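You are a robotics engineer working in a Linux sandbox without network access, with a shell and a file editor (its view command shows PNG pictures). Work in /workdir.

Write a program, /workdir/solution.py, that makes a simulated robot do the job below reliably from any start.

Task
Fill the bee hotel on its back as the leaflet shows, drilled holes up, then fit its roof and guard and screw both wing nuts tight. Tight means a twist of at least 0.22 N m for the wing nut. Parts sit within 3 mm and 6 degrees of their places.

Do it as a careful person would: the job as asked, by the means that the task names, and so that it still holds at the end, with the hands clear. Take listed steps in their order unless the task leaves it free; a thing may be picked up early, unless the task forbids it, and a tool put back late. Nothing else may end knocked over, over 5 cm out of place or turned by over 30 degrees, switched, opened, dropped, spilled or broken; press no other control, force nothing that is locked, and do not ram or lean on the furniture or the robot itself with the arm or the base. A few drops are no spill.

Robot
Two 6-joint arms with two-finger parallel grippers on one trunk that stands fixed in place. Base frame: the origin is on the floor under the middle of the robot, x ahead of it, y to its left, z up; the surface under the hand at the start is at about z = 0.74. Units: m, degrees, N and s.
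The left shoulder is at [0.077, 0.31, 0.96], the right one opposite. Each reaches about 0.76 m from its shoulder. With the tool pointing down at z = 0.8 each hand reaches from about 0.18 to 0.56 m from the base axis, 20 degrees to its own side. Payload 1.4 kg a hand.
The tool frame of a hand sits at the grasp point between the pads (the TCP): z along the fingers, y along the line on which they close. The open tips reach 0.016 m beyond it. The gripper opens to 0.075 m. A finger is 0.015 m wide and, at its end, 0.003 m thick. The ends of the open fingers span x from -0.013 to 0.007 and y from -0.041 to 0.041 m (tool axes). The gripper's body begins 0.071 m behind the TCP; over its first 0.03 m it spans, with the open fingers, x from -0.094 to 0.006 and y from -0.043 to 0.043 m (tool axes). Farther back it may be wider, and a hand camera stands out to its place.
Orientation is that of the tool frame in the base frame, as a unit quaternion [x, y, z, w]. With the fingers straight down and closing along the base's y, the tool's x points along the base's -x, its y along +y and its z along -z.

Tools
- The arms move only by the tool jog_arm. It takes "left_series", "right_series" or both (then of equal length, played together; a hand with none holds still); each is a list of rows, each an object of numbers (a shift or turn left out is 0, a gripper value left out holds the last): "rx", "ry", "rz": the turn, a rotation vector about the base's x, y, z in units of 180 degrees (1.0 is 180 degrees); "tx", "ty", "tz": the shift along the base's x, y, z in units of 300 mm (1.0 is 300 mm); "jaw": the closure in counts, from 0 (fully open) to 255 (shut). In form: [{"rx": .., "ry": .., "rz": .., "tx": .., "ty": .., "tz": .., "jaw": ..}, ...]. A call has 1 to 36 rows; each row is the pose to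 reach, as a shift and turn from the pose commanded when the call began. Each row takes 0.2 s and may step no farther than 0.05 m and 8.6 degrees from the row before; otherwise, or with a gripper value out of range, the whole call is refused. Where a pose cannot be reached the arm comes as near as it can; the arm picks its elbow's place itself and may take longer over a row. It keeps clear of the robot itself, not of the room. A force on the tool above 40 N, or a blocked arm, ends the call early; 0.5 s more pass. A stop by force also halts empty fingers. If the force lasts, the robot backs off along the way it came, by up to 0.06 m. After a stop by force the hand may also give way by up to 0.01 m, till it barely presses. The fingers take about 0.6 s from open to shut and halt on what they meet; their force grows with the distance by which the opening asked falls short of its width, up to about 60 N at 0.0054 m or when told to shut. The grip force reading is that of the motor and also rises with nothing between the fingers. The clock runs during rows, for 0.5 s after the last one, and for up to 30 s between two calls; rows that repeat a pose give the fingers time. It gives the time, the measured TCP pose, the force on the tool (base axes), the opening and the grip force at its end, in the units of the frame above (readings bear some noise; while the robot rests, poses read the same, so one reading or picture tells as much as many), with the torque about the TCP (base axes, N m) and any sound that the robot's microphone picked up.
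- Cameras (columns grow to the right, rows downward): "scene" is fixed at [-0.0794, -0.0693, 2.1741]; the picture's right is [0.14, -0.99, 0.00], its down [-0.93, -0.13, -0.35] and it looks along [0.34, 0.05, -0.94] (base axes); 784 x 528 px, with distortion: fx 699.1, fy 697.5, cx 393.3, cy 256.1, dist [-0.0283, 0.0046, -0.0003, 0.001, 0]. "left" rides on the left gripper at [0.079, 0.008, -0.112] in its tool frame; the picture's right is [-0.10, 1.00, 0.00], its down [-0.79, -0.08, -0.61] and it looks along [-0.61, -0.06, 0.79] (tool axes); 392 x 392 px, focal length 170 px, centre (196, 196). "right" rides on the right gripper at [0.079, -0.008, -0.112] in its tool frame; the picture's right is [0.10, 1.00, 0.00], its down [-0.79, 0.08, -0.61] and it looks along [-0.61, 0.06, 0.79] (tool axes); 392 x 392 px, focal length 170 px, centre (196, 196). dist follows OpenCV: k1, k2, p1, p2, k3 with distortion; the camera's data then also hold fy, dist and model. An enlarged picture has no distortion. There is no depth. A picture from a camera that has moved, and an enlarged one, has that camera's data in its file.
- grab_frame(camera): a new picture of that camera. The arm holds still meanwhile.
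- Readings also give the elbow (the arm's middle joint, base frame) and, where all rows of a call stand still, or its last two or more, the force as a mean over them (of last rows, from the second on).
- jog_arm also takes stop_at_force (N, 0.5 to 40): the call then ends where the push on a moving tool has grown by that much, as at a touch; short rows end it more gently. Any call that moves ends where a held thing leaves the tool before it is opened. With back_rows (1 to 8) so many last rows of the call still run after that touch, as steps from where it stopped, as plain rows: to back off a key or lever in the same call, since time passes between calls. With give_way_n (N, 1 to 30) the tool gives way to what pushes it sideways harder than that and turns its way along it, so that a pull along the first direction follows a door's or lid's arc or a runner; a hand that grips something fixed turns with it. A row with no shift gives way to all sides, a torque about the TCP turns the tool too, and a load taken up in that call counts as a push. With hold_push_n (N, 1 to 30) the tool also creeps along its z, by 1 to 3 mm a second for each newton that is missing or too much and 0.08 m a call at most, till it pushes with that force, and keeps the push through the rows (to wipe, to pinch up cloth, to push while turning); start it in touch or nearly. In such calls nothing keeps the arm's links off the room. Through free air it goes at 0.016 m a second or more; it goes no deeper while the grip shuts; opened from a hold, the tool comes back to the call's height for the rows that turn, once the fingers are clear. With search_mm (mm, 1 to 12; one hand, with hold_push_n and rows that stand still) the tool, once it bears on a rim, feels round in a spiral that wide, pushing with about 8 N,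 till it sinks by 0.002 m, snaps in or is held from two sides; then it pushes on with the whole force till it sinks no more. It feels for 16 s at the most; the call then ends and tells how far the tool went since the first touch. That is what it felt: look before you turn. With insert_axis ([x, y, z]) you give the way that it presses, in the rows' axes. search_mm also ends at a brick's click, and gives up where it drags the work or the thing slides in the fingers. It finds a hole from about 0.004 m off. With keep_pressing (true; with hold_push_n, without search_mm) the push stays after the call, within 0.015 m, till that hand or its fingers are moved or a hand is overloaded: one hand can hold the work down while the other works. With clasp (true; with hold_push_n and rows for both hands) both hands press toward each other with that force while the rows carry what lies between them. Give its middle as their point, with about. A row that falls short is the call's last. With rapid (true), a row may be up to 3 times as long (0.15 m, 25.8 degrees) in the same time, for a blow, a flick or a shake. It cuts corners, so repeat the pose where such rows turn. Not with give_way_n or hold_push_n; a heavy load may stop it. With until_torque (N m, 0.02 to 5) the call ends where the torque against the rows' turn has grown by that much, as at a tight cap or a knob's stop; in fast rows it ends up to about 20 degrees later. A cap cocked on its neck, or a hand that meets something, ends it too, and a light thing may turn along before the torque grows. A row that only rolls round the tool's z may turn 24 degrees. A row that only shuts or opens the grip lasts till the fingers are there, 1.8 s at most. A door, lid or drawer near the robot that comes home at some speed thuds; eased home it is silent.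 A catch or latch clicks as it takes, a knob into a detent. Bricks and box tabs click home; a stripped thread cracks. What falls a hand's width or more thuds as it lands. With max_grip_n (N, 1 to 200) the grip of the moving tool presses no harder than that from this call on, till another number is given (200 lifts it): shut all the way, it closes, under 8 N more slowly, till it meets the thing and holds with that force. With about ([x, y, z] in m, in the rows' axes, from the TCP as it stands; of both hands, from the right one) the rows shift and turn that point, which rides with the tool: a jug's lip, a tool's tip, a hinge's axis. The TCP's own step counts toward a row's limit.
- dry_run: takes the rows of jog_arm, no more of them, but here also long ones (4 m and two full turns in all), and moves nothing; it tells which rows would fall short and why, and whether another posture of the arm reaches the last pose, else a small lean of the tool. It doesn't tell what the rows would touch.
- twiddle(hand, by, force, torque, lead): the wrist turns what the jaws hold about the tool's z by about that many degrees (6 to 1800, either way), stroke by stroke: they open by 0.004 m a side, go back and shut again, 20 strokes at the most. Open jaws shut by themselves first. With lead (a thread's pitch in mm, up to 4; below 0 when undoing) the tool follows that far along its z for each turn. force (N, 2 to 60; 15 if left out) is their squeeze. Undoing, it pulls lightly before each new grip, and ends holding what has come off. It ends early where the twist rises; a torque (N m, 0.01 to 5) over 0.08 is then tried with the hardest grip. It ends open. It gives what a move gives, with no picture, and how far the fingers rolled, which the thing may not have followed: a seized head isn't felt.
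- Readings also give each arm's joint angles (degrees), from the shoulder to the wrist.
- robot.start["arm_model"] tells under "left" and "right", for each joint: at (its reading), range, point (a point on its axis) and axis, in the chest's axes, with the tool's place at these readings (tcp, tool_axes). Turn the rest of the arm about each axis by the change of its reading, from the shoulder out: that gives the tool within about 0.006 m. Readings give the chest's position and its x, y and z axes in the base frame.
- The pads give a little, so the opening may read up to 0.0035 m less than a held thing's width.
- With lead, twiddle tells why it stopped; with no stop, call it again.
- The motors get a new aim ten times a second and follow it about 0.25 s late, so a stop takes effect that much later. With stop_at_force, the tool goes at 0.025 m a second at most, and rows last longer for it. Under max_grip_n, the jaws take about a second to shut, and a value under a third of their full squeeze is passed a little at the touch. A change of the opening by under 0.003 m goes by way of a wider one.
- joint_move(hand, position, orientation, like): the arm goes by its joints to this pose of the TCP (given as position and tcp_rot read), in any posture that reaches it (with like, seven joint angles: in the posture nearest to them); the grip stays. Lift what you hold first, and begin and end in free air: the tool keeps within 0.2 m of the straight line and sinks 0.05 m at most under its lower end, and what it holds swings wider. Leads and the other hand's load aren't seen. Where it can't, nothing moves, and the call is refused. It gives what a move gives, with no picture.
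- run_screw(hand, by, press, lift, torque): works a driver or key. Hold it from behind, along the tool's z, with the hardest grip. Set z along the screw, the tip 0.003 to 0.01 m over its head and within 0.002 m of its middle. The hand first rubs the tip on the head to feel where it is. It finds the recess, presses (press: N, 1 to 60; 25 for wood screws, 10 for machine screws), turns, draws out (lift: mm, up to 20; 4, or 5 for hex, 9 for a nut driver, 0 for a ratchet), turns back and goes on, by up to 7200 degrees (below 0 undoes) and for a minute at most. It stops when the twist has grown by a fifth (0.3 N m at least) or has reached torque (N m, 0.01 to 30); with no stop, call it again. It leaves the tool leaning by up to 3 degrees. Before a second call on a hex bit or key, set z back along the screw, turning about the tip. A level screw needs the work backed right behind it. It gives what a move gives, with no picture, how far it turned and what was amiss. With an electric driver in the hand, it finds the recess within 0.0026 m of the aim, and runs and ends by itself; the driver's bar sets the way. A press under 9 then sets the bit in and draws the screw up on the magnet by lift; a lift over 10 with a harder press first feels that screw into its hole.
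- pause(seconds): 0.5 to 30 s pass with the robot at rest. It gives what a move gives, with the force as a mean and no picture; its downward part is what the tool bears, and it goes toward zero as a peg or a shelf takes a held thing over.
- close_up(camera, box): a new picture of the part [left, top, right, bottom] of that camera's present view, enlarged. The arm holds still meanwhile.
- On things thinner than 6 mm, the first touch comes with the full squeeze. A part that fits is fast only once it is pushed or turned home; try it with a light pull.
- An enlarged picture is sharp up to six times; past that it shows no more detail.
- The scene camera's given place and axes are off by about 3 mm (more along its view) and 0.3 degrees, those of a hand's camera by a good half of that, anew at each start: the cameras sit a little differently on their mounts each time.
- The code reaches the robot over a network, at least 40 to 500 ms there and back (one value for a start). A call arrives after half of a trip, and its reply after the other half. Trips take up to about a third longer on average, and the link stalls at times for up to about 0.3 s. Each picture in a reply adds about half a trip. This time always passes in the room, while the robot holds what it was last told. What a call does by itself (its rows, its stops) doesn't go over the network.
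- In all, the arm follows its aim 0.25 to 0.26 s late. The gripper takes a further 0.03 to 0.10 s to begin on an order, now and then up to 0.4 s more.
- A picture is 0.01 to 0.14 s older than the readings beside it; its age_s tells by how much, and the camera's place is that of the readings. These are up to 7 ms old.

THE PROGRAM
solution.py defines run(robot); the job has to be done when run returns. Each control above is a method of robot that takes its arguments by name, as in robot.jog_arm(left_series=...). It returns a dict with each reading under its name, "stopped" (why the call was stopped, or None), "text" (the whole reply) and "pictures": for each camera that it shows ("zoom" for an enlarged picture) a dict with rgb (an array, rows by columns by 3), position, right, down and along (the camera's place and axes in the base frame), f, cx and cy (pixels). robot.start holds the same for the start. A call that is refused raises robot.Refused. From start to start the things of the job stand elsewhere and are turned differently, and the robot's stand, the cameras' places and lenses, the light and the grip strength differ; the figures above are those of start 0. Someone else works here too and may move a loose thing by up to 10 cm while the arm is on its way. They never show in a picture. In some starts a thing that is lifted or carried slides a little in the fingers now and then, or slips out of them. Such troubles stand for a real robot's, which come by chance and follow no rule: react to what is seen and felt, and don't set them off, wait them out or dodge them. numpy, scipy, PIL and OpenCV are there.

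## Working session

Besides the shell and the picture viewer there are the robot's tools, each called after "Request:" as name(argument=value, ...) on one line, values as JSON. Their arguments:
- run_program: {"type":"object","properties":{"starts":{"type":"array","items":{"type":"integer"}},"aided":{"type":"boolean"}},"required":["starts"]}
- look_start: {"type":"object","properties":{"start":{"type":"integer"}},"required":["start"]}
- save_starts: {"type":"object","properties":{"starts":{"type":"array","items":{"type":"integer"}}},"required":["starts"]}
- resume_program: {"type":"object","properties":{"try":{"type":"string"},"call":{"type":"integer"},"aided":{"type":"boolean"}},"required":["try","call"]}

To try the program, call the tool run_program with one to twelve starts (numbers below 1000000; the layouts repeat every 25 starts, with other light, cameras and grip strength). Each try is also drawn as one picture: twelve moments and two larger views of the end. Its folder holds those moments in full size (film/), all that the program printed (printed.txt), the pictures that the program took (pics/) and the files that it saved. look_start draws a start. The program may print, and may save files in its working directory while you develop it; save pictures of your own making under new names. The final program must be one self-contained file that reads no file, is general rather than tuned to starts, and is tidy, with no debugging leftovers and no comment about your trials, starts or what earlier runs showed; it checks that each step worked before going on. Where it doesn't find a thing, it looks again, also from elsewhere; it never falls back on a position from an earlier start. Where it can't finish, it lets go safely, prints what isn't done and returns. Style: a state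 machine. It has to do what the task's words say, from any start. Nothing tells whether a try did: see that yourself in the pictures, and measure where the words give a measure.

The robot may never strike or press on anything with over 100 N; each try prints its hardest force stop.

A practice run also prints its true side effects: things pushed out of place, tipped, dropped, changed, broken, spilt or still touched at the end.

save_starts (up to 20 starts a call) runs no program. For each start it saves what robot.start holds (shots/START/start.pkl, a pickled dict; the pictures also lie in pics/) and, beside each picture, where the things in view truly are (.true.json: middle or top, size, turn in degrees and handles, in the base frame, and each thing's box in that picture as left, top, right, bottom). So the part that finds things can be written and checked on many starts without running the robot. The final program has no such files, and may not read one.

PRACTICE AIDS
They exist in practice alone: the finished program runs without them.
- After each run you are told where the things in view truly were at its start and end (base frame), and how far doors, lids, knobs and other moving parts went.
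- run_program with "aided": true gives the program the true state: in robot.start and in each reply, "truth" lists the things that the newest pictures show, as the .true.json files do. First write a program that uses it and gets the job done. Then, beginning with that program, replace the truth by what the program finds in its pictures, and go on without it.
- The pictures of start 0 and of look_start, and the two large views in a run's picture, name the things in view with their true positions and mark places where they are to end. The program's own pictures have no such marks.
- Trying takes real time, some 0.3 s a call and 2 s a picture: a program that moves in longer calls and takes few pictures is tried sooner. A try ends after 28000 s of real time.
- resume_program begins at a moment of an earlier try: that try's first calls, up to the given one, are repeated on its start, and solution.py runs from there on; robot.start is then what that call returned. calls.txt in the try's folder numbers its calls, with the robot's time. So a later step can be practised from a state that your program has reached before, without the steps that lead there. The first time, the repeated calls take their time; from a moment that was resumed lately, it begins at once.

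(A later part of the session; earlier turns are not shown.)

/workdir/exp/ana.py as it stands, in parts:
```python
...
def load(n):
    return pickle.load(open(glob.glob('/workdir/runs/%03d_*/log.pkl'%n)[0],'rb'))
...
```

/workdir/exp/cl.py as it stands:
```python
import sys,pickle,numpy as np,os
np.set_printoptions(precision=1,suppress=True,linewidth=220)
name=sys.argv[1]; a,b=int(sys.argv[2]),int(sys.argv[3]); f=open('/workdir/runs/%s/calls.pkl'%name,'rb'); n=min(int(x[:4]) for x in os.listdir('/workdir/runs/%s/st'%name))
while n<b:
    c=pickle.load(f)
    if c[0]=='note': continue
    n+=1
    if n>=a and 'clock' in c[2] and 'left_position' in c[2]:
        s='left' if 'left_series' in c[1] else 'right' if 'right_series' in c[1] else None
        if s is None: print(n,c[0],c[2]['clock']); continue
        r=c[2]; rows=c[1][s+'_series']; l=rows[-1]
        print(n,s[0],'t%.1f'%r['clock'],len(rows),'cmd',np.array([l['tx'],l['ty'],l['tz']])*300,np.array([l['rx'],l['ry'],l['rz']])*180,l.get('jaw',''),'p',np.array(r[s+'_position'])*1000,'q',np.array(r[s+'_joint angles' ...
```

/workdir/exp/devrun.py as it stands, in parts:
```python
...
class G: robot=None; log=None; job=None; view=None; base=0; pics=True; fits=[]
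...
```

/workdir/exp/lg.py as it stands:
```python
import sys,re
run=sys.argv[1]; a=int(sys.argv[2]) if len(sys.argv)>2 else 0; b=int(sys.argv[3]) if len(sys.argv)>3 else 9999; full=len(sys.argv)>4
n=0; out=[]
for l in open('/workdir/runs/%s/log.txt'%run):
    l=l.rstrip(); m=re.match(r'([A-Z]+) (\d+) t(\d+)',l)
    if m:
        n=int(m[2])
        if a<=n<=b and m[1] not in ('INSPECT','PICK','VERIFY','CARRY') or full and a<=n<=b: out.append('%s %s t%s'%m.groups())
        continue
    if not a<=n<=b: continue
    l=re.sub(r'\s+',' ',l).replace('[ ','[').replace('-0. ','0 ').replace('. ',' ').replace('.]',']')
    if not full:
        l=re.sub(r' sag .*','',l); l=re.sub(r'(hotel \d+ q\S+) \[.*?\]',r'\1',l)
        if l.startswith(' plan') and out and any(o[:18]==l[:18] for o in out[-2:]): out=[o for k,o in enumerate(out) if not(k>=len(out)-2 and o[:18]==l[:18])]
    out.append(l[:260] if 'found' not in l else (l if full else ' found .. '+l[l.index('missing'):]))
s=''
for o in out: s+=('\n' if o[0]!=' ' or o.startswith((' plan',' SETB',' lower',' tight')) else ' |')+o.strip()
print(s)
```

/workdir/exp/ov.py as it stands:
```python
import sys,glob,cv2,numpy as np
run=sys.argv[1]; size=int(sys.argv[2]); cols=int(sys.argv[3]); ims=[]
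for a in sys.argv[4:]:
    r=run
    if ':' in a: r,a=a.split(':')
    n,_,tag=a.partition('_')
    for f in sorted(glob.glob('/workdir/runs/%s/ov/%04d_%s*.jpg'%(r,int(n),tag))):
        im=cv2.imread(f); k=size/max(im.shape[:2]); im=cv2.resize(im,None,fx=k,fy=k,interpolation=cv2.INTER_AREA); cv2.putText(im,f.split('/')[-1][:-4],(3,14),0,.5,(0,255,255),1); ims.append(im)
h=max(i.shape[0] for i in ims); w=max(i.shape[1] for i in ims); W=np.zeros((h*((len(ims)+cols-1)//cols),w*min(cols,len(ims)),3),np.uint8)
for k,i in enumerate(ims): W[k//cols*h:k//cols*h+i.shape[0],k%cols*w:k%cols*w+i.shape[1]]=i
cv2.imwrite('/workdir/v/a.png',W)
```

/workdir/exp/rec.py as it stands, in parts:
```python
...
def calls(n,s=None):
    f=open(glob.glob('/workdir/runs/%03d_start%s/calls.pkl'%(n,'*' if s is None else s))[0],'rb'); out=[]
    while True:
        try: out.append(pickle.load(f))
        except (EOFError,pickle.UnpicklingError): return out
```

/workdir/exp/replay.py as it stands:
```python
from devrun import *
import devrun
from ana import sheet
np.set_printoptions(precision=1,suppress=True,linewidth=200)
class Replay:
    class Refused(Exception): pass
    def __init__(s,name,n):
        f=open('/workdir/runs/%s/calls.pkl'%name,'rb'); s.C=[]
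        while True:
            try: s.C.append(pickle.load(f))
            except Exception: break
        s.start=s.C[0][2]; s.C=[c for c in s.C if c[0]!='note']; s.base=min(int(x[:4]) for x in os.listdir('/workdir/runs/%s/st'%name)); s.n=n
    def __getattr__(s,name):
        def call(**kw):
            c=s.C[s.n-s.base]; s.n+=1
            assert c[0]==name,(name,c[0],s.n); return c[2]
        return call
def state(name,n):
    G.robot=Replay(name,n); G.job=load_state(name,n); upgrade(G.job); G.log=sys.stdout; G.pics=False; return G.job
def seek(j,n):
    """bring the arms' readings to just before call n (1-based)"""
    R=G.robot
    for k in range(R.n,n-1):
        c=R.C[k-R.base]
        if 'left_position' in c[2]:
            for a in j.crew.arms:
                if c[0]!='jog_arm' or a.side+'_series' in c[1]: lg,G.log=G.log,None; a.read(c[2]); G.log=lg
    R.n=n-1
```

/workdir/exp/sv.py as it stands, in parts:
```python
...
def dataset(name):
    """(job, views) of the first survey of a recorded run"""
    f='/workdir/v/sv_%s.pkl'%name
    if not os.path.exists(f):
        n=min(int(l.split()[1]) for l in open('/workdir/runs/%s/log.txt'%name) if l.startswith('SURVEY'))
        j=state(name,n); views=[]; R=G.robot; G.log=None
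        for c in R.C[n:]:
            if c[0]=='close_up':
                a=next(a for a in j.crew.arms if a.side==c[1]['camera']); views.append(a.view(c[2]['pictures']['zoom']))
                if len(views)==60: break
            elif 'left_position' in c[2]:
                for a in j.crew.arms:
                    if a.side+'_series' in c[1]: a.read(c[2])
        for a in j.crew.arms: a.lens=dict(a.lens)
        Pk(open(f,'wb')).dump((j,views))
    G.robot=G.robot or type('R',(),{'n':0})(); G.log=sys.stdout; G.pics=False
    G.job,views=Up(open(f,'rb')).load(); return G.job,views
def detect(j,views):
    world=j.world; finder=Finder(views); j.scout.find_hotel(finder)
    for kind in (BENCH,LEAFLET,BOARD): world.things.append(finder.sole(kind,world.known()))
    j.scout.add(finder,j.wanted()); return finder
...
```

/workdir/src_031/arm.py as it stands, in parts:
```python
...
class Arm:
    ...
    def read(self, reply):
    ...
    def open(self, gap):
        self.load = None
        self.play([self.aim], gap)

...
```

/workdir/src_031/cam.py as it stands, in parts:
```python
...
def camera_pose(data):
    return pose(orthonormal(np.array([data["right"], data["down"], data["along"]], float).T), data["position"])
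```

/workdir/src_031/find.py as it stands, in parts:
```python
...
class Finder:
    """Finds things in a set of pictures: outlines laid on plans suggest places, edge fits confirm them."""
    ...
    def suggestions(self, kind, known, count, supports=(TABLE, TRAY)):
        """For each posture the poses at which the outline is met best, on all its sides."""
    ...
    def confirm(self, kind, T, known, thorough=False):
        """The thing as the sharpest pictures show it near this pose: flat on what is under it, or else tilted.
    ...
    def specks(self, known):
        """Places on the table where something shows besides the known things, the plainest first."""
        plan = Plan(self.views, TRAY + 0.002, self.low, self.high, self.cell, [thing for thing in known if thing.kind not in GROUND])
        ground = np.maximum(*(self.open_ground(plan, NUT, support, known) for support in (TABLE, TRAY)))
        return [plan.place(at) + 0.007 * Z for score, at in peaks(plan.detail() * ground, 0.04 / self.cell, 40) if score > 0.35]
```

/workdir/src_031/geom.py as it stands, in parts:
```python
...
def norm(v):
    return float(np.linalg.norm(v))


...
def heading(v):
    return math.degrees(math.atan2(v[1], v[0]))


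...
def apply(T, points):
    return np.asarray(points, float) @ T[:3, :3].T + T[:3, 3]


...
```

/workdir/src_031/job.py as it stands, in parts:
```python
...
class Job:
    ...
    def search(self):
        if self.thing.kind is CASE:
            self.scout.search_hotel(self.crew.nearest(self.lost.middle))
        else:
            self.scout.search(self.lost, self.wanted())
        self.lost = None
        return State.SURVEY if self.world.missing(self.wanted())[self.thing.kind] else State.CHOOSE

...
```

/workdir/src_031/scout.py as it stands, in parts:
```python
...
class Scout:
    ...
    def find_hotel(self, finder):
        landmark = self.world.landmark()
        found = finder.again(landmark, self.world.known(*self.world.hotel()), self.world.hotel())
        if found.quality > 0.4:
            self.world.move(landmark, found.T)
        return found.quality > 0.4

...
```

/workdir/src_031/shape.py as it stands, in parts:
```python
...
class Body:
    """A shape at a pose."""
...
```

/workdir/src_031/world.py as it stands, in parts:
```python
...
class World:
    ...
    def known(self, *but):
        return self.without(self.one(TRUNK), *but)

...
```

View /workdir/v/a.png

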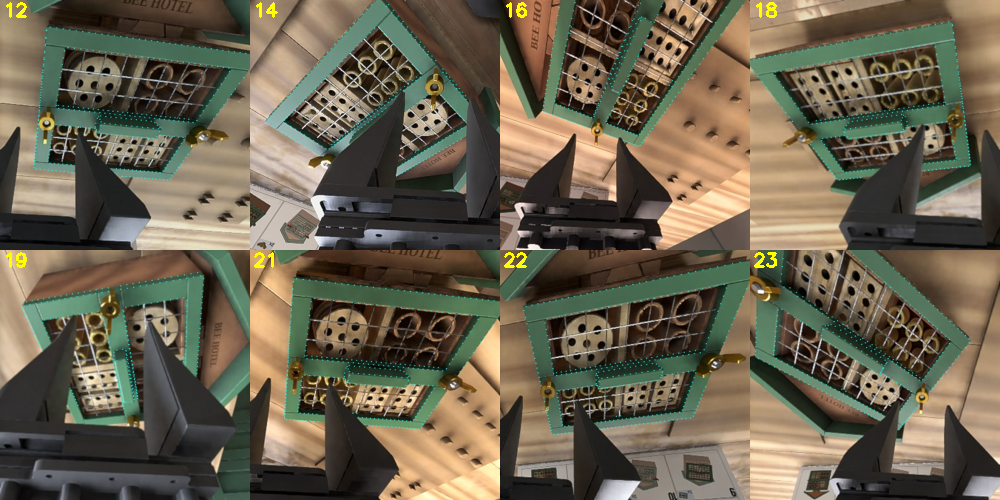

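```bash
cd /workdir; cat exp/sv.py; cat > exp/t51.py <<'E'
from replay import *
import glob,json
j=state('031_start13',139); R=G.robot
ims=[]; P=vec(0.397,0.115,0.763)
for n in list(range(32,140)):
    c=R.C[n-1]
    if c[0]=='close_up':
        d=c[2]['pictures']['zoom']; T=camera_pose(d); l=apply(inv(T),P); uv=d['f']*l[:2]/l[2]+(d['cx'],d['cy'])
        if l[2]>0 and (uv>30).all() and (uv<362).all():
            h=int(d['f']*0.06/l[2]); im=cv2.getRectSubPix(np.ascontiguousarray(d['rgb']),(2*h,2*h),tuple(map(float,uv))); im=cv2.resize(im,(196,196),interpolation=cv2.INTER_CUBIC)
            cv2.putText(im,str(n),(3,14),0,.5,(255,255,0),1); ims.append((h,im))
ims=[i for h,i in sorted(ims,key=lambda e:-e[0])][:10]; ims+=[0*ims[0]]*(10-len(ims))
cv2.imwrite('/workdir/v/a.png',np.vstack([np.hstack(ims[k:k+5]) for k in (0,5)])[...,::-1])
E
cd exp; python t51.py
```

```text
from replay import *
import copy
def dataset(name):
    """(job, views) of the first survey of a recorded run"""
    f='/workdir/v/sv_%s.pkl'%name
    if not os.path.exists(f):
        n=min(int(l.split()[1]) for l in open('/workdir/runs/%s/log.txt'%name) if l.startswith('SURVEY'))
        j=state(name,n); views=[]; R=G.robot; G.log=None
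        for c in R.C[n:]:
            if c[0]=='close_up':
                a=next(a for a in j.crew.arms if a.side==c[1]['camera']); views.append(a.view(c[2]['pictures']['zoom']))
                if len(views)==60: break
            elif 'left_position' in c[2]:
                for a in j.crew.arms:
                    if a.side+'_series' in c[1]: a.read(c[2])
        for a in j.crew.arms: a.lens=dict(a.lens)
        Pk(open(f,'wb')).dump((j,views))
    G.robot=G.robot or type('R',(),{'n':0})(); G.log=sys.stdout; G.pics=False
    G.job,views=Up(open(f,'rb')).load(); return G.job,views
def detect(j,views):
    world=j.world; finder=Finder(views); j.scout.find_hotel(finder)
    for kind in (BENCH,LEAFLET,BOARD): world.things.append(finder.sole(kind,world.known()))
    j.scout.add(finder,j.wanted()); return finder
if __name__=='__main__':
    for s in sys.argv[1:]:
        j,v=dataset(s); print(s,len(v))
def crops(views,body,size=0.07,count=4,bodies=(),px=240):
    out=[]
    for v in best_views(views,body,[],count):
        u=v.project(body.middle); h=v.f*size/2/v.depth(body.middle); k=px/(2*h)
        M=np.array([[k,0,px/2-k*u[0]],[0,k,px/2-k*u[1]]]); im=cv2.warpAffine(v.rgb,M,(px,px),flags=cv2.INTER_CUBIC)
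        for b in bodies:
            for p in v.project(apply(b.T,visible_edges(v,b,[])[0])): cv2.circle(im,(int((k*p[0]+M[0,2])*16),int((k*p[1]+M[1,2])*16)),14,(255,0,0),-1,cv2.LINE_AA,4)
        out.append(im[...,::-1])
    while len(out)<count: out.append(np.zeros((px,px,3),np.uint8))
    return np.hstack(out)
```

View /workdir/v/a.png

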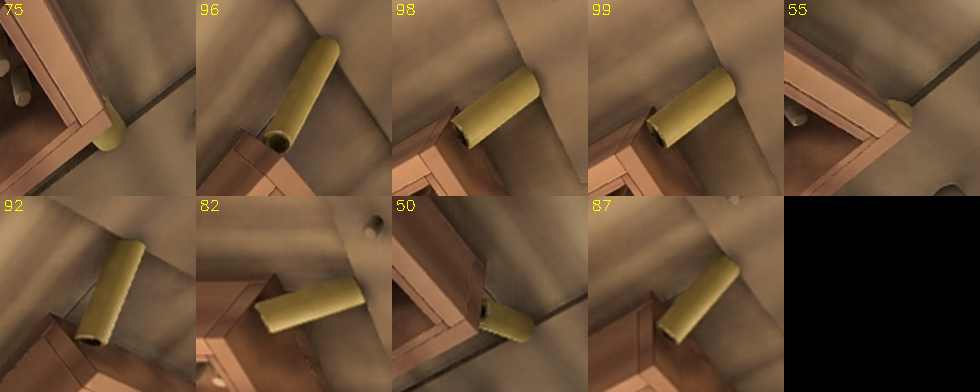

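```bash
cd /workdir; grep -H -E "SETBACK.*Slip" runs/0{27,28,31}*/log.txt | cut -c6-120; grep -H "left the tool" runs/027*/log.txt | cut -c6-100; echo; python exp/lg.py 031_start17 235 262 | cut -c1-600; python exp/lg.py 031_start12 176 200 | cut -c1-400; python exp/lg.py 031_start23 360 378 | cut -c1-500;  python exp/lg.py 031_start23 880 985 | cut -c1-300; grep -m1 found runs/031_start23/log.txt | grep -o "nut([^)]*)\|missing.*"; grep found runs/031_start23/log.txt | tail -3
```

```text
027_start56/log.txt:  SETBACK 212 Slip the birch log left the fingers
028_start10/log.txt:  SETBACK 628 Slip the roof left the fingers
028_start4/log.txt:  SETBACK 227 Slip the bamboo cane left the fingers
031_start16/log.txt:  SETBACK 596 Slip the drilled block left the fingers
031_start16/log.txt:  SETBACK 669 Slip the birch log left the fingers
031_start16/log.txt:  SETBACK 726 Slip the roof left the fingers
031_start17/log.txt:  SETBACK 1203 Slip the wing nut left the fingers
031_start17/log.txt:  SETBACK 1338 Slip the wing nut left the fingers
031_start18/log.txt:  SETBACK 682 Slip the guard left the fingers
027_start56/log.txt:      ! 211 stopped in row 3 (left hand): the held thing left the tool; the

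 |side q0.84 [-1.5 1.4 -3 0.2 -0.4 0.2] across 0.80 |hotel 240 q0.89 both q0.84 [-0.2 0 0.3 0 -0.3 -0.1] foot [1.1 -6.3 69.4] |hotel 246 q0.83 load q0.79 [-0.4 0 0.5 0 -0.3 -0.1] foot [-0.2 -1 68.2] |hotel 249 q0.86 load q0.80 [-0.4 -0.1 0.5 0 -0.4 0 ] foot [0.2 -3.1 68.9]
SETBACK 253 Setback the way is out of reach
RECOVER 253 t557 |load q0.70 [0.7 -0.3 0.2 0.9 -0.2 0.3]
CHOOSE 262 t577 |again 266 q0.95 2 [-1.4 -2.4 -0.1 0.4 0.2 0.7]
plan l short divider (0.429 0.552 0.769) yaw 16 tilt 0 r0.45 lean 0 skew 0 gap 30 -> place lean 0 cost 2.3 0.0s

CHOOSE 179 t306 |again 183 q0.94 2 [-6.1 3.4 0.4 0.2 0.1 0.9]
plan l short divider (0.547 0.245 0.777) yaw 91 tilt 0 r0.49 lean 10 skew 0 gap 30 -> place lean 10 cost 4.6 0.0s |glance 186 q0.95 [6.2 -0.5 0.1 -0.1 -0.2 -0.2] |glance 188 q0.92 [5.4 -0.8 0.7 -0.1 0.4 0 ]
SETBACK 188 Setback the short divider can't be approached
RECOVER 188 t323
CHOOSE 190 t326 |again 194 q0.92 2 [-9.6 0.9 -1.8 0.7 0.1 0.3]
plan l short divider (0.549 0.244 0.776) yaw 91 tilt 1 r0.49 lean 13 skew 7 gap 30 -> place lean 10 cost 4.8 0.0s |glance 197 q0.86 [1.3 2.5 -0.8 0.3 -0.3 -0.1] |grasp 201 [-0.4 -1.9 1 -0.1 0.2 0 ] gap 7.2 of 7.8

CHOOSE 362 t770 |again 367 q0.93 2 [0.8 1.1 0 0.1 0 -0.2]
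plan r bamboo cane (0.256 -0.089 0.769) yaw -0 tilt 0 r0.29 lean 5 skew 0 gap 40 -> place lean 5 cost 2.8 1.2s |glance 370 q0.82 [-0.6 1 0.4 0.3 0 0 ] |! 371 right hand out of reach, approached as far as the arm can: row 2 (row 2: the arm would meet the robot's body; short by 0.007 m and 0.0 degrees)
SETBACK 371 Setback right hand out of reach, approached as far as the arm can
RECOVER 371 t798
CHOOSE 373 t801 |again 377 q0.94 2 [0.7 0.4 -0.1 0.1 0 0 ]
plan r bamboo cane (0.256 -0.088 0.769) yaw -0 tilt 1 r0.29 lean 10 skew 0 gap 40 -> place lean 10 cost 2.8 1.3s |glance 381 q0.76 [-1.3 0.3 0.4 0.4 0.2 0 ] |grasp 384 [-0.2 1.1 0.3 -0.1 0 0.1] gap 16.6 of 18.0

CHOOSE 882 t1934
plan NONE
SURVEY 882 t1934 |again 971 q0.89 66 [-0.8 -0.1 0.5 0.1 0.2 -0.8] |found .. missing {} 8s
CHOOSE 971 t2046 |again 976 q0.91 2 [-2.1 1.8 5.4 -0.7 1.6 0.6]
plan r wing nut (0.264 -0.526 0.755) yaw 158 tilt 2 r0.30 lean 2 skew 0 gap 36 -> place lean 1 cost 1.6 0.0s |glance 979 q0.62 [0.6 0.3 -0.2 -0.2 0.3 0.4] |grasp 982 [0.2 -1.1 2.5 -0.1 -0.2 -1.1] gap 14.3 of 14.4 |side q0.87 [-2 0.1 -2.9 -0.5 -0.1 -0.2] across 0.76 |hotel 984 q0.83 both q0.65 [1 1 -
lower 996 goal 6 ok (-1.0 -0.4 12) (-0.6 0.7 5)
nut(0.463 -0.463 t0 q0.86)
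missing {'bamboo cane': 1, 'wing nut': 1} 36s
    found  missing {'wing nut': 1} 3s
    found  missing {'wing nut': 1} 1s
    found tray(0.420 0.191 t1 q0.54), leaflet(0.739 -0.126 t0 q0.86), board(0.425 -0.400 t1 q0.56), nut(0.266 -0.527 t0 q0.86) missing {} 8s
```

```bash
cd /workdir; for s in 12 14 16 18 19 21 22 23 17 15; do grep -h "lower" runs/031_start$s/log.txt; done | awk '{n++; if ($0 ~ /w\(/) w++; if ($0 ~ /STUCK/) st++} END {print n,"lowers",w,"with wiggle",st,"stuck"}'; python - <<'E'
import re,glob,collections
st=collections.defaultdict(lambda:[0,0,0,[]])
for f in glob.glob('/workdir/runs/031*/log.txt'):
    kind=None
    for l in open(f):
        m=re.match(r'\s+plan . (\D+) \(',l)
        if m: kind=m.group(1)
        if l.strip().startswith('lower'):
            s=st[kind]; s[0]+=1; s[1]+='w(' in l; s[2]+='STUCK' in l
            if ' ok ' in l: s[3].append(int(float(re.findall(r'(-?[\d.]+)\)',l)[-1]))-int(l.split()[3]))
for k,v in st.items(): print(k,v[:3],sorted(collections.Counter(v[3]).items()))
E
python exp/lg.py 031_start16 205 245 | cut -c1-700; python exp/lg.py 031_start16 780 830 | cut -c1-700;  python exp/lg.py 031_start14 650 700 | cut -c1-700
```

```text
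192 lowers 29 with wiggle 9 stuck
long divider [10, 5, 0] [(-1, 1), (0, 5), (1, 3), (3, 1)]
short divider [11, 2, 1] [(-1, 5), (0, 5)]
bamboo cane [60, 1, 0] [(-7, 1), (-6, 4), (-5, 8), (-4, 20), (-3, 17), (-2, 7), (-1, 3)]
nesting tube [44, 6, 4] [(-8, 1), (-6, 4), (-5, 3), (-4, 10), (-3, 12), (-2, 6), (-1, 1), (0, 1), (1, 1), (2, 1)]
drilled block [18, 1, 0] [(-5, 2), (-4, 4), (-3, 10), (-2, 1), (-1, 1)]
birch log [9, 0, 0] [(-6, 1), (-5, 1), (-4, 5), (-3, 1), (-2, 1)]
roof [12, 8, 3] [(-4, 1), (-2, 3), (-1, 3), (0, 1), (1, 1)]
guard [10, 2, 1] [(0, 4), (1, 5)]
wing nut [18, 4, 0] [(-3, 1), (-2, 6), (-1, 5), (0, 3), (1, 1), (2, 2)]

RECOVER 223 t399 |side q0.92 [1 0.5 -2 -0.1 -0.1 0.4] across 0.43 |hotel 227 q0.77 both q0.83 [-0.1 -0.1 0.2 0.1 -0.1 0.1] foot [-0.8 2.8 92.7] |hotel 233 q0.79 load q0.81 [0.3 0 -0.6 0.1 0.3 -0.1] foot [-1.6 1.2 74 ] |hotel 236 q0.80 load q0.81 [0.4 0 -0.6 0.1 0.3 -0.1] foot [-1.5 1.2 70.2]
lower 241 goal 0 ok (-0.0 -1.5 50) (0.5 -1.7 28) (0.5 -2.0 10) (0.4 -2.1 0) |hotel 246 q0.80 |part 247 q0.92 [0.2 0 0.5 -0.3 -0.2 0.2]
 |side q0.84 [-3.3 -1.4 -1 -0.7 0.1 -0.4] across 0.79 |hotel 783 q0.91 both q0.84 [1.2 0.7 6.1 -0.6 -0.7 -0.1] SLID foot [1.8 -1.1 47.2] |hotel 789 q0.85 load q0.89 [-0.2 0 -0.1 0.3 0.2 0.1] foot [-1.7 -0.6 31.7] |hotel 792 q0.69 load q0.84 [0.1 0.1 0 0.3 0.2 0 ] foot [1.2 8 40.7]
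lower 802 goal -0 STUCK (0.1 4.5 29) w(-2.5 1.4 30) (-1.8 1.0 29) w(-1.1 1.8 29) (-1.0 1.1 29) w(-1.7 0.1 29) (-1.5 -0.2 29) (-0.3 0.3 32)
SETBACK 802 Setback the guard did not go in
RECOVER 802 t1428 |side q0.81 [-2.9 -1.7 -3.4 -0.6 0.1 -0.6] across 0.80 |hotel 806 q0.74 both q0.87 [-0.2 0 -0.4 0.8 0.4 0.1] foot [-1.2 -9.6 46.8] |hotel 812 q0.83 load q0.89 [0 0 0 0 0.1 0 ] foot [-1.2 0.5 32.5] |hotel 815 q0.90 load q0.86 [0.1 0 0 -0.1 0.1 0 ] foot [1.2 0 33.2]
lower 818 goal 0 ok (0.6 -0.3 16) (0.5 -0.4 1) |hotel 823 q0.88 |part 824 q0.87 [0 -0.1 -0.1 0.1 0 0 ]
CHOOSE 824 t1459 |again 828 q0.96 2 [-0.3 -3.4 0.3 0 0.1 -0.1]
plan r wing nut (0.282 -0.651 0.750) yaw 81 tilt 0 r0.42 lean 0 skew 0 gap 36 -> place lean 0 cost 1.2 0.0s |glance 831 q0.54 [0.6 -0.7 0.2 0.3 -0.1 0.2] |grasp 834 [1.1 0.3 2.4 -0.1 0 -0.1] gap 14.1 of 14.4
 |side q0.77 [-3.9 0 -4.2 0.1 -0.1 -0.1] across 0.78 |hotel 654 q0.90 both q0.86 [0.2 -0.5 -0.6 0.1 0.6 0.1] foot [-0.2 0.5 96 ] |hotel 660 q0.92 load q0.86 [0 0 0 0 0 0] foot [-0.7 1.2 75.5] |hotel 663 q0.90 load q0.86 [0.2 0.2 0 -0.1 -0.2 0 ] foot [-1 0.4 76.1]
lower 674 goal 0 STUCK (-0.8 0.4 58) (-0.4 0.5 51) w(-2.4 0.1 51) (-2.2 0.5 51) w(-2.4 0.9 52) (-1.8 0.3 51) w(-1.2 0.1 51) (-1.0 0.5 51) (-1.2 0.6 75)
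SETBACK 674 Setback the roof did not go in
RECOVER 674 t1296 |side q0.76 [-2.9 0.9 -4.2 -0.1 0 -0.5] across 0.78 |hotel 678 q0.90 both q0.86 [0.8 0.5 -0.8 -0.3 -0.2 -0.1] foot [-0.9 -0.4 96.3] |hotel 684 q0.90 load q0.88 [0.2 0.1 0 0.1 0.1 0 ] foot [-1.2 -0.8 73.1] |hotel 687 q0.92 load q0.87 [0.1 0.1 0 0.1 0.1 0 ] foot [-0.5 -0.1 78.3]
lower 697 goal -0 ok (0.2 1.5 60) (0.5 1.4 52) w(-2.3 1.0 52) (-1.9 0.9 52) w(0.7 -0.5 50) (1.2 -0.6 45) (1.6 -0.3 25) (2.0 -0.1 3) (2.0 -0.2 -2) |hotel 702 q0.92 |part 703 q0.92 [-0.2 0.9 -1.5 0.3 0.7 0.1]
```

```bash
cd /workdir; python - <<'E'
import re,glob
for f in sorted(glob.glob('/workdir/runs/03[01]*/log.txt')+glob.glob('/workdir/runs/028*/log.txt')):
    kind=None; L=open(f).read().split('\n')
    for i,l in enumerate(L):
        m=re.match(r'\s+plan . (\D+) \(',l)
        if m: kind=m.group(1); pl=re.search(r'place lean (\d+)',l)
        if kind=='roof' and l.strip().startswith('lower'):
            p=[x for x in L[i+1:i+5] if 'part' in x]
            print(f[14:25],'lean',pl and pl.group(1),l.strip()[16:150],'|',p[0].strip()[9:] if p else '')
E
python exp/ov.py 031_start12 330 3 183_again0 186_glance 188_glance
```

```text
028_start52 lean 20  STUCK (-0.4 -0.5 65) (-1.1 -0.2 64) w(3.7 1.4 59) (0.8 2.3 61) (0.8 2.3 52) (-0.5 1.1 51) w(2.0 2.5 52) (0.5 1.4 51) w(1.3 2.4 52) (0 | 
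028_start52 lean 20 0 STUCK (0.4 1.0 60) (0.6 0.7 52) (-0.7 0.8 51) w(0.9 1.2 51) (-4.5 2.7 49) w(0.4 3.0 51) (-3.4 4.1 49) w(1.1 5.1 50) (-1.5 4.1 49) (- | 
028_start52 lean 20  STUCK (-0.8 -0.1 64) (-1.7 0.4 63) w(0.3 -1.1 64) (-1.4 -0.1 64) (-2.1 0.2 63) w(5.9 0.4 54) (1.8 0.4 58) (0.5 1.6 52) (-7.4 4.9 50)  | 
028_start56 lean 0 0 ok (-0.5 1.4 61) (-0.2 1.0 53) (-0.2 2.2 50) w(0.7 1.2 52) (-0.4 1.4 50) w(2.4 1.8 46) (1.9 0.9 27) (1.8 1.0 5) (1.8 1.0 -0) | q0.94 [-1.1  0.4 -2.7  0.   0.3  0.2]
028_start59 lean 0 0 STUCK (-1.1 3.9 63) (-3.7 9.8 58) w(-2.8 4.5 60) (-3.7 6.5 58) w(-1.2 5.4 59) (-3.6 7.9 56) w(-0.7 3.4 57) (-1.6 3.9 56) (-0.0 0.7 7 | 
028_start59 lean 0 0 ok (0.3 0.0 60) (0.2 -0.7 51) (0.2 -0.6 28) (-0.0 -0.7 6) (0.6 -0.9 -1) | q0.84 [-1.3 -0.2 -2.3  0.   0.3  0.4]
028_start7/ lean 10  ok (-0.6 -0.9 64) (-0.6 -0.9 63) w(2.0 -0.4 57) (1.5 0.4 60) (0.8 1.8 53) (-0.1 2.7 50) w(1.0 0.8 46) (0.6 1.3 28) (0.2 1.6 7) (0.1 1 | q0.79 [ 1.2 -0.  -1.3 -0.7  0.  -0. ]
030_start52 lean 20  ok (-1.2 0.3 60) (-1.1 0.4 45) (-1.0 0.4 24) (-0.8 0.7 2) (-1.0 0.7 -1) | q0.86 [ 0.  -0.1 -1.7 -0.3  0.4  0. ]
031_start12 lean 30 0 ok (0.2 0.1 58) (0.4 1.3 53) w(-2.2 -0.4 51) (-0.7 0.6 44) (-0.2 0.7 23) (-0.8 1.1 1) (-0.5 0.8 1) | q0.84 [-1.2  0.8 -1.1 -0.5  0.7 -0. ]
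031_start14 lean 10  STUCK (-0.8 0.4 58) (-0.4 0.5 51) w(-2.4 0.1 51) (-2.2 0.5 51) w(-2.4 0.9 52) (-1.8 0.3 51) w(-1.2 0.1 51) (-1.0 0.5 51) (-1.2 0.6 75 | 
031_start14 lean 10 0 ok (0.2 1.5 60) (0.5 1.4 52) w(-2.3 1.0 52) (-1.9 0.9 52) w(0.7 -0.5 50) (1.2 -0.6 45) (1.6 -0.3 25) (2.0 -0.1 3) (2.0 -0.2 -2) | q0.92 [-0.2  0.9 -1.5  0.3  0.7  0.1]
031_start16 lean 10  ok (0.5 0.0 58) (0.1 -0.1 45) (-0.7 -0.4 22) (-0.4 -0.4 0) (-0.4 -0.1 -2) | q0.93 [ 0.2 -0.1 -1.9 -0.3  0.2 -0.4]
031_start17 lean 30  STUCK (0.9 0.2 57) (-0.8 -0.1 53) w(3.0 0.7 53) (1.3 -0.1 53) w(3.8 -0.1 53) (3.5 0.5 53) w(3.5 1.6 53) (0.8 0.3 53) (1.7 0.7 75) | 
031_start17 lean 30  STUCK (0.8 -0.2 58) (-0.3 -0.5 52) w(1.7 0.9 52) (0.3 0.7 52) w(2.3 0.2 52) (1.0 -0.1 52) w(1.6 0.6 53) (0.1 -0.2 52) (-0.2 1.0 74) | 
031_start17 lean 30 0 ok (-2.0 -0.2 61) (-1.8 -0.6 48) (-1.8 0.0 25) (-2.1 -0.9 4) (-2.5 -0.5 -0) | q0.81 [-0.3  1.1 -1.9 -0.6  0.3 -0.1]
031_start18 lean 0  ok (-0.1 -0.1 64) w(1.2 1.0 61) (1.4 0.6 58) (1.1 1.1 52) w(0.4 0.4 50) (0.5 0.1 44) (0.3 0.5 24) (0.0 0.3 2) (-0.4 1.2 -1) | q0.76 [ 0.  -0.  -1.9 -0.5 -0.2 -0. ]
031_start19 lean 9 0 ok (-2.1 0.3 58) (-1.5 0.5 52) w(0.4 -0.3 49) (0.4 -0.1 46) (0.2 -0.6 24) (0.3 -0.6 2) (0.4 -0.6 -1) | q0.80 [-1.   0.7 -1.4 -0.2  0.3  0.1]
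031_start21 lean 10  ok (1.1 0.2 58) (0.6 0.6 44) (1.0 0.4 23) (0.8 0.4 2) (0.5 0.6 -4) | q0.88 [-0.5 -0.  -2.6 -0.   0.1  0. ]
031_start22 lean 10 0 ok (-0.1 0.9 59) (0.1 0.3 51) w(0.9 0.5 48) (0.8 0.1 44) (0.5 0.4 23) (0.5 0.2 2) (0.5 0.3 -2) | q0.80 [-1.2 -1.3 -1.2  0.2  0.3  0.6]
031_start23 lean 20  ok (0.2 -0.7 57) (-0.8 0.4 45) (-0.9 0.6 23) (-1.1 1.0 1) (-1.3 1.1 -1) | q0.87 [ 1.3  0.1 -1.9 -0.1  0.1  0.1]
```

View /workdir/v/a.png

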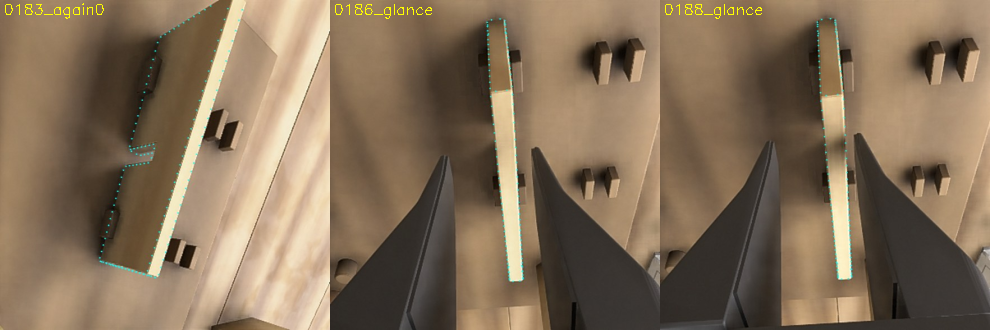

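```bash
cd /workdir; python exp/cl.py 031_start12 179 201; cat src/calib.py
```

```text
180 l t310.0 14 cmd [129.  210.  -99.2] [ 24.8 -11.8  39.5]  p [518.5 156.  858.6] q [ 29.4  55.7  56.8  62.2 117.9 -33.1] F [-1.5  1.  -0.1] gap 16.9 
182 l t313.7 15 cmd [-53.9  71.5  19.2] [-52.5   4.8   3.9]  p [463.6 229.7 871.4] q [  3.3  26.6  97.7  40.2  63.4 -43.2] F [ 1.4 -0.8 -0.7] gap 16.9 
184 l t316.2 8 cmd [ 84.5  60.8 -37. ] [ 18.3   4.6 -37.1] 154 p [544.6 286.7 830.5] q [  2.5  66.6  34.9  84.5  77.7 -84.8] F [ 3.6 -0.1  0.9] gap 29.7 
185 l t319.4 13 cmd [-1.  -2.3 -1.9] [ 0.   0.4 -0.3]  p [547.3 287.7 833.5] q [  2.5  64.7  37.8  82.2  78.1 -85.3] F [ 0.3 -0.3 -0.7] gap 29.7 
187 l t322.8 13 cmd [ 5.8 -0.3 -8.3] [-0.2  0.  -0.2]  p [551.3 286.6 823. ] q [  2.5  69.3  31.2  85.1  77.9 -85.5] F [ 0.9 -0.3  0.9] gap 29.7 
189 l t324.0 1 cmd [0. 0. 0.] [0. 0. 0.] 123 p [549.7 286.8 822. ] q [  2.5  68.2  33.8  83.7  77.9 -85.6] F [-3.8  0.2  0.2] gap 38.8 
190 l t325.6 5 cmd [-2.1  0.4 28.3] [-0.  -2.8 -0. ]  p [546.4 287.9 844.8] q [  2.4  61.5  41.3  80.5  77.9 -85.6] F [-2.4 -0.1 -1.5] gap 38.8 
191 l t329.1 14 cmd [ 11.1 -29.4  65. ] [-19.4  -2.2  37.9]  p [560.4 257.  914.1] q [ -0.8  50.   49.1  67.4  62.  -46.9] F [-0.1  1.3  0.2] gap 38.8 
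193 l t332.8 15 cmd [ 33.2 -82.5 -20.3] [ 50.9 -15.7  -4.6]  p [595.1 176.1 902.1] q [ 24.1  58.3  43.7  57.6 117.8 -44.8] F [-0.2  0.7  0. ] gap 38.8 
195 l t338.1 22 cmd [-47.9  33.6 -69.2] [-40.9 -29.4 146.3] 154 p [547.5 208.8 834.5] q [  8.9  56.   54.2  70.4  99.8 101.1] F [ 6.1 -1.9 -0.1] gap 29.4 
196 l t341.4 13 cmd [ 0.6 -2.5  4.6] [-0.1 -0.4 -0.3]  p [547.  206.5 833.1] q [  9.1  56.3  53.8  70.7  99.6 101.5] F [-0.3 -0.1 -0.2] gap 29.4 
198 l t343.5 7 cmd [  4.8   1.8 -36. ] [ 0.2 -0.2 -0.3]  p [551.1 207.6 798.1] q [  9.   59.6  55.7  65.5  99.7 101.1] F [-3.3  0.1  0. ] gap 29.4 
199 l t345.8 1 cmd [0. 0. 0.] [0. 0. 0.] 255 p [547.6 206.4 799.7] q [  9.1  59.2  56.1  66.2  99.5 101. ] F [-5.8  1.1 -0.3] gap 7.4 
200 l t347.8 7 cmd [-2.6 -1.8 36.5] [-0.2  0.3 -0.1]  p [547.4 207.5 827. ] q [  9.   57.8  52.4  71.3  99.5 100.9] F [ 1.2 -0.1 -1.3] gap 7.7 
201 l t348.6 1 cmd [0. 0. 0.] [0. 0. 0.] 255 p [548.8 208.1 830.3] q [  8.9  58.   51.3  72.1  99.5 100.9] F [-3.1  0.7 -0.4] gap 7.2 
from arm import *

USUAL_POSTURE = vec(0, 25, 80, 75, 90, 0)
ERROR_SPREAD = vec(0.7, 0.4, 0.4, 2.2, 1.6, 2.0, 0.003, 0.003, 0.002, 0.0013, 0.0013, 0.0013, 0.002, 0.002, 0.002)
CASE_SPREAD = vec(0.05, 0.05, 0.002, 10)
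POSE_NOISE = np.repeat([0.0005, math.radians(0.08)], 3)


class Sighting:
    """The case as one picture showed it, kept in the camera's own frame."""

    def __init__(self, arm, view, fit):
        self.arm, self.q, self.seen = arm, arm.q.copy(), inv(view.T) @ fit.T
        covariance = 1.5 * np.linalg.inv(fit.information + np.eye(6)) + np.diag(POSE_NOISE ** 2)
        self.weight = np.linalg.cholesky(np.linalg.inv(covariance)).T

    @property
    def case(self):
        return self.arm.tool(self.q) @ nudged(self.arm.camera, self.arm.mount) @ self.seen


def calibrate(sightings):
    """Set the arms' errors so that all sightings agree on one level case. Gives its pose and each sighting's misfit."""
    arms = list(dict.fromkeys(s.arm for s in sightings))
    first = sightings[0].case

    def adopt(x):
        for arm, errors in zip(arms, x[4:].reshape(len(arms), -1) * ERROR_SPREAD):
            arm.offsets, drift, arm.mount = np.split(errors, [6, 9])
            swing = forward(arm.side, USUAL_POSTURE + arm.offsets) - forward(arm.side, USUAL_POSTURE)
            arm.shift = drift - swing[:3, 3]
        own = x[:4] * CASE_SPREAD
        return pose(turn(Z, heading(first[:, 0]) + own[3]), vec(*first[:2, 3], TABLE) + own[:3])

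    def misses(x):
        case = adopt(x)
        return np.array([s.weight @ difference(s.case, case) for s in sightings])

    x = np.zeros(4 + len(arms) * len(ERROR_SPREAD))
    for step in range(6):
        r = misses(x)
        trust = np.repeat(1 / (1 + (r * r).mean(1) / (4 if step > 1 else 1e4)), 6)
        J = np.stack([(misses(x + 1e-4 * e) - r).ravel() / 1e-4 for e in np.eye(len(x))], 1)
        x -= np.linalg.solve(J.T @ (J * trust[:, None]) + np.eye(len(x)), J.T @ (trust * r.ravel()) + x)
    return adopt(x), np.sqrt((misses(x) ** 2).mean(1))


def viewpoint(arm, point, distance, lean, side=0.0, roll=0.0):
    """Joint angles from which the camera has the point well in view, leaning further out where reach asks for it."""
    azimuth = heading(point - ARM_BASE[arm.side])
    for more in range(0, 50, 5):
        R = turn(turn(Z, azimuth) @ X, side) @ tool_axes(azimuth, lean + more, roll)
        q = arm.joints(pose(R, point - R @ (arm.camera[:3, 3] + distance * unit([-0.17, 0, 1]))))
        if joint_margin(q) > 4:
            return q
    return None
```

```bash
cd /workdir; cat > exp/t52.py <<'E'
import sys,pickle,numpy as np,os,re,glob
out=[]
for d in sorted(glob.glob('/workdir/runs/031*')+glob.glob('/workdir/runs/028*')):
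    G={}
    for l in open(d+'/log.txt'):
        m=re.match(r'\s+glance (\d+) q([\d.]+) \[(.*?)\]',l)
        if m: G[int(m.group(1))]=('g',float(m.group(2)),np.array(m.group(3).split(),float))
        m=re.match(r'\s+hotel (\d+) q([\d.]+) \[(.*?)\]',l)
        if m: G[int(m.group(1))]=('h',float(m.group(2)),np.array(m.group(3).split(),float))
    f=open(d+'/calls.pkl','rb'); n=0; last={}
    while True:
        try: c=pickle.load(f)
        except Exception: break
        if c[0]=='note': continue
        n+=1
        if 'left_position' in c[2]: r=c[2]
        if n in G and c[0]=='close_up':
            s=c[1]['camera']; q=np.array(r[s+'_joint angles'])[[0,1,3,4,5,6]]; p=np.array(r[s+'_position']); u=p[:2]-(0.06,0.3 if s=='left' else -0.3); u/=np.linalg.norm(u)
            k,ql,e=G[n]
            if ql>.6: out.append((d[-11:],n,k,q[2],q[3],e[:2]@u,e[2]))
pickle.dump(out,open('/workdir/v/j3.pkl','wb'))
for k in 'gh':
  for lo,hi in ((20,30),(30,34),(34,38),(38,42),(42,46),(46,55),(55,70),(70,130)):
    a=np.array([o[5:] for o in out if o[2]==k and lo<=o[3]<hi])
    if len(a): print(k,lo,hi,len(a),'radial mean %.1f sd %.1f max %.1f'%(a[:,0].mean(),a[:,0].std(),np.abs(a[:,0]).max()),'z mean %.1f sd %.1f'%(a[:,1].mean(),a[:,1].std()))
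print([(o[0],o[1],o[2],round(o[3]),round(o[4]),round(o[5],1)) for o in out if abs(o[5])>4.5])
E
python exp/t52.py
```

```text
g 30 34 4 radial mean 3.1 sd 2.0 max 5.4 z mean 0.1 sd 0.6
g 34 38 8 radial mean 0.2 sd 2.5 max 6.2 z mean 0.2 sd 0.8
g 38 42 15 radial mean 0.3 sd 2.6 max 6.6 z mean 0.1 sd 1.0
g 42 46 33 radial mean 0.7 sd 1.6 max 4.3 z mean -0.0 sd 1.0
g 46 55 68 radial mean 0.3 sd 1.0 max 2.9 z mean 0.4 sd 1.2
g 55 70 40 radial mean 0.2 sd 1.1 max 2.5 z mean 0.1 sd 1.1
g 70 130 198 radial mean 0.0 sd 0.9 max 3.2 z mean -0.7 sd 1.0
h 20 30 1 radial mean 0.6 sd 0.0 max 0.6 z mean 0.2 sd 0.0
h 30 34 3 radial mean 1.2 sd 1.0 max 2.4 z mean 0.4 sd 0.6
h 34 38 10 radial mean 0.1 sd 1.2 max 2.0 z mean 0.1 sd 0.8
h 38 42 18 radial mean 0.7 sd 1.1 max 3.2 z mean 0.2 sd 1.0
h 42 46 53 radial mean 0.1 sd 1.0 max 3.6 z mean -0.0 sd 0.7
h 46 55 252 radial mean 0.2 sd 1.1 max 5.5 z mean 0.1 sd 0.7
h 55 70 439 radial mean 0.1 sd 0.8 max 4.4 z mean 0.0 sd 0.5
h 70 130 417 radial mean 0.1 sd 1.1 max 9.7 z mean 0.0 sd 0.8
[('028_start10', 267, 'h', 52, 76, np.float64(5.5)), ('/028_start4', 181, 'g', 38, 82, np.float64(6.6)), ('/028_start4', 183, 'g', 31, 85, np.float64(4.7)), ('031_start12', 186, 'g', 38, 82, np.float64(6.2)), ('031_start12', 188, 'g', 31, 85, np.float64(5.4)), ('031_start15', 192, 'h', 53, 82, np.float64(4.6)), ('031_start16', 792, 'h', 97, 58, np.float64(5.3)), ('031_start16', 806, 'h', 93, 62, np.float64(-5.5)), ('031_start18', 382, 'h', 98, 62, np.float64(9.7)), ('031_start18', 443, 'h', 49, 77, np.float64(4.7)), ('031_start19', 666, 'h', 72, 68, np.float64(5.1)), ('031_start21', 502, 'h', 73, 72, np.float64(4.5))]
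```

```bash
cd /workdir; cat src/plan.py; cat > exp/t53.py <<'E'
from sv import *
import time
j,views=dataset('031_start20'); w=j.world; f=Finder(views); j.scout.find_hotel(f)
for s,T in f.suggestions(BENCH,w.known(),6): t=f.confirm(BENCH,T,w.known()); print('%.2f %.2f'%(s,t.quality),t.T[:3,3]*1000,heading(t.T[:,0]))
j,views=dataset('031_start13'); w=j.world; f=detect(j,views); known=w.known()
for s,T in f.suggestions(CANE,known,8): b=Body(CANE.shape,T); print('%.2f'%s,b.middle*1000,'%.0f'%T[2,2],'%.2f'%f.confirm(CANE,T,known).quality)
print([ (p*1000).round() for p in f.specks(known)][:8])
E
cd exp; python t53.py 2>&1 | cut -c1-300 | grep -v found
```

```text
from fit import *


def tint_share(tone, tint):
    r, g, b = np.moveaxis(np.log(tone + 0.01), -1, 0)
    along, across = (r - g) * tint[0] + (g - b) * tint[1], (r - g) * tint[1] - (g - b) * tint[0]
    return np.clip((1.4 * along - 0.7 * np.abs(across)) / np.dot(tint, tint) - 0.1, 0, 1)


class Plan:
    """Pictures laid on one level and averaged, as if seen from straight above; rows run along x, columns along y.

    What shows the other bodies is left out."""

    def __init__(self, views, z, low, high, cell, others=()):
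        self.z, self.low, self.cell = z, np.array(low, float), cell
        self.x, self.y = np.meshgrid(*(np.arange(a, b, cell) for a, b in zip(low, high)), indexing="ij", copy=False)
        weight, colour, edges = (np.zeros((*self.x.shape, layers), np.float32) for layers in (1, 3, 2))
        for view in views:
            self.add(view, others, weight, colour, edges)
        self.colour = (colour / (weight + 1e-6) * (weight > 0.01)).astype(np.float16)
        self.edges = (edges / (weight + 0.02)).astype(np.float16)

    def add(self, view, others, total, colour, edges):
        rough = np.stack([self.x[::8, ::8], self.y[::8, ::8], np.full_like(self.x[::8, ::8], self.z)], -1)
        uv = view.project(rough)
        near = np.linalg.norm(rough - view.eye, axis=2) < 2.2 * (view.eye[2] - self.z)
        rows, columns = np.nonzero(near & (uv > 0).all(2) & (uv < view.size).all(2))
        if not len(rows):
            return
        part = tuple(slice(max(8 * k.min() - 8, 0), 8 * k.max() + 8) for k in (rows, columns))
        sight = (np.stack([self.x[part], self.y[part], np.full_like(self.x[part], self.z)], -1) - view.eye).astype(np.float32)
        local = cv2.transform(sight, view.T[:3, :3].T)
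        depth = np.maximum(local[..., 2], 0.03)
        uv = (view.f * local[..., :2] / depth[..., None] + view.centre).astype(np.float32)
        steep = -sight[..., 2] / np.sqrt(cv2.transform(sight * sight, np.ones((1, 3))))
        weight = cv2.erode(cv2.remap(view.free(others), uv, None, cv2.INTER_LINEAR), np.ones((3, 3)))
        weight *= steep ** 3 / (0.5 + (depth / (view.f * self.cell)) ** 2)
        tone = cv2.remap(view.tone, uv, None, cv2.INTER_LINEAR, borderMode=cv2.BORDER_REPLICATE)
        dx, dy = (cv2.Sobel(tone, cv2.CV_32F, *order, scale=0.25) for order in ((0, 1), (1, 0)))
        xx, yy, xy = (cv2.transform(a * b, np.ones((1, 3))) for a, b in ((dx, dx), (dy, dy), (dx, dy)))
        total[part] += weight[..., None]
        colour[part] += weight[..., None] * tone
        edges[part] += cv2.merge([xx - yy, 2 * xy]) * (weight / (xx + yy + 0.12 ** 2))[..., None]

    def place(self, index):
        return vec(*(self.low + np.array(index) * self.cell), self.z)

    def blank(self, score, body):
        """Rule out the cells under a body."""
        cells = ((body.corners[:, :2] - self.low) / self.cell)[:, ::-1].astype(np.int32)
        cv2.fillConvexPoly(score, cv2.convexHull(cells), 0.0)

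    def tinted(self, tint):
        """From 0 to 1: how far each cell's colour has gone from the table's toward this redness and yellowness."""
        return tint_share(self.colour.astype(np.float32), tint)

    def detail(self):
        """How much each cell's neighbourhood changes in every direction; lines, grain and shadows count little."""
        colour = self.colour.astype(np.float32)
        shown = cv2.erode(colour.any(2).astype(np.float32), np.ones((5, 5)))
        colour += 2 * (colour - colour.mean(2, keepdims=True))
        dx, dy = (cv2.Sobel(colour, cv2.CV_32F, *order) for order in ((0, 1), (1, 0)))
        xx, yy, xy = (cv2.GaussianBlur((a * b).sum(2) * shown, (0, 0), 0.006 / self.cell) for a, b in ((dx, dx), (dy, dy), (dx, dy)))
        return np.sqrt(np.maximum(xx + yy - np.hypot(xx - yy, 2 * xy), 0))

    def along(self, degrees):
        """For each cell, how clearly an edge runs through it in this direction."""
        a = math.radians(2 * degrees)
        return cv2.transform(self.edges.astype(np.float32), -vec([math.cos(a), math.sin(a)]))

    def mean_over(self, layers, offsets):
        """For each cell, the mean of what the layers hold, each at its own offset from the cell."""
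        total = np.zeros(self.x.shape, np.float32)
        for layer, steps in zip(layers, np.round(offsets[:, :2] / self.cell).astype(int)):
            to, come = (tuple(slice(max(0, way * k), max(0, n + min(0, way * k))) for k, n in zip(steps, total.shape))
                        for way in (-1, 1))
            total[to] += layer[come]
        return total / len(offsets)


def peaks(score, apart, count):
    """The highest local maxima of a map, at least `apart` cells from each other."""
    score, found = score.copy(), []
    for _ in range(count):
        i, j = np.unravel_index(np.argmax(score), score.shape)
        found.append((float(score[i, j]), (i, j)))
        cv2.circle(score, (int(j), int(i)), int(apart), -9.0, -1)
    return found
    again 31 q0.88 60 [-0.7 -0.5 -0.4 -0.1  0.2 -0. ]
0.36 0.44 [418.9 339.1 740.2] 0.4216317583893598
0.31 0.52 [ 420.9 -251.6  738.6] -0.2506632521518311
0.31 0.40 [ 419.4 -465.3  739.4] 0.20653111965346715
0.27 0.45 [ 372.8 -462.4  740. ] 0.39569654075115457
0.27 0.30 [ 467.1 -467.2  738.4] 0.21443035671701413
0.25 0.26 [419.  561.2 738.3] -0.5157968618140525
    again 31 q0.91 60 [ 0.2 -0.  -0.5  0.1 -0.  -0. ]
0.49 [ 468.5 -450.5  769. ] 1 0.06
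0.47 [ 467.  -450.5  777. ] 1 0.07
0.46 [ 551.  -180.5  777. ] 1 0.03
0.42 [288.5 497.5 769. ] 1 -0.01
0.34 [ 474.5 -431.   777. ] 1 0.07
0.34 [264.5 448.  769. ] 1 0.25
0.33 [296.  503.5 769. ] 1 0.11
0.33 [389.  101.5 769. ] 1 0.27
0.48 [401. 115. 749.] 0 0.66
0.43 [284. 265. 749.] 0 0.76
0.40 [399.5 118.  757. ] 0 0.70
0.38 [ 507.5 -464.   749. ] 0 0.31
0.38 [408.5 116.5 749. ] 0 0.71
0.37 [434. 469. 749.] 0 0.32
0.36 [ 503. -467.  757.] 0 0.22
0.36 [ 590.  -159.5  749. ] 0 0.18
[array([ 258., -425.,  757.]), array([ 610., -658.,  757.]), array([ 258., -482.,  757.]), array([398., 141., 757.]), array([ 671., -650.,  757.]), array([355., 312., 757.]), array([350., 406., 757.]), array([ 536., -658.,  757.])]
```

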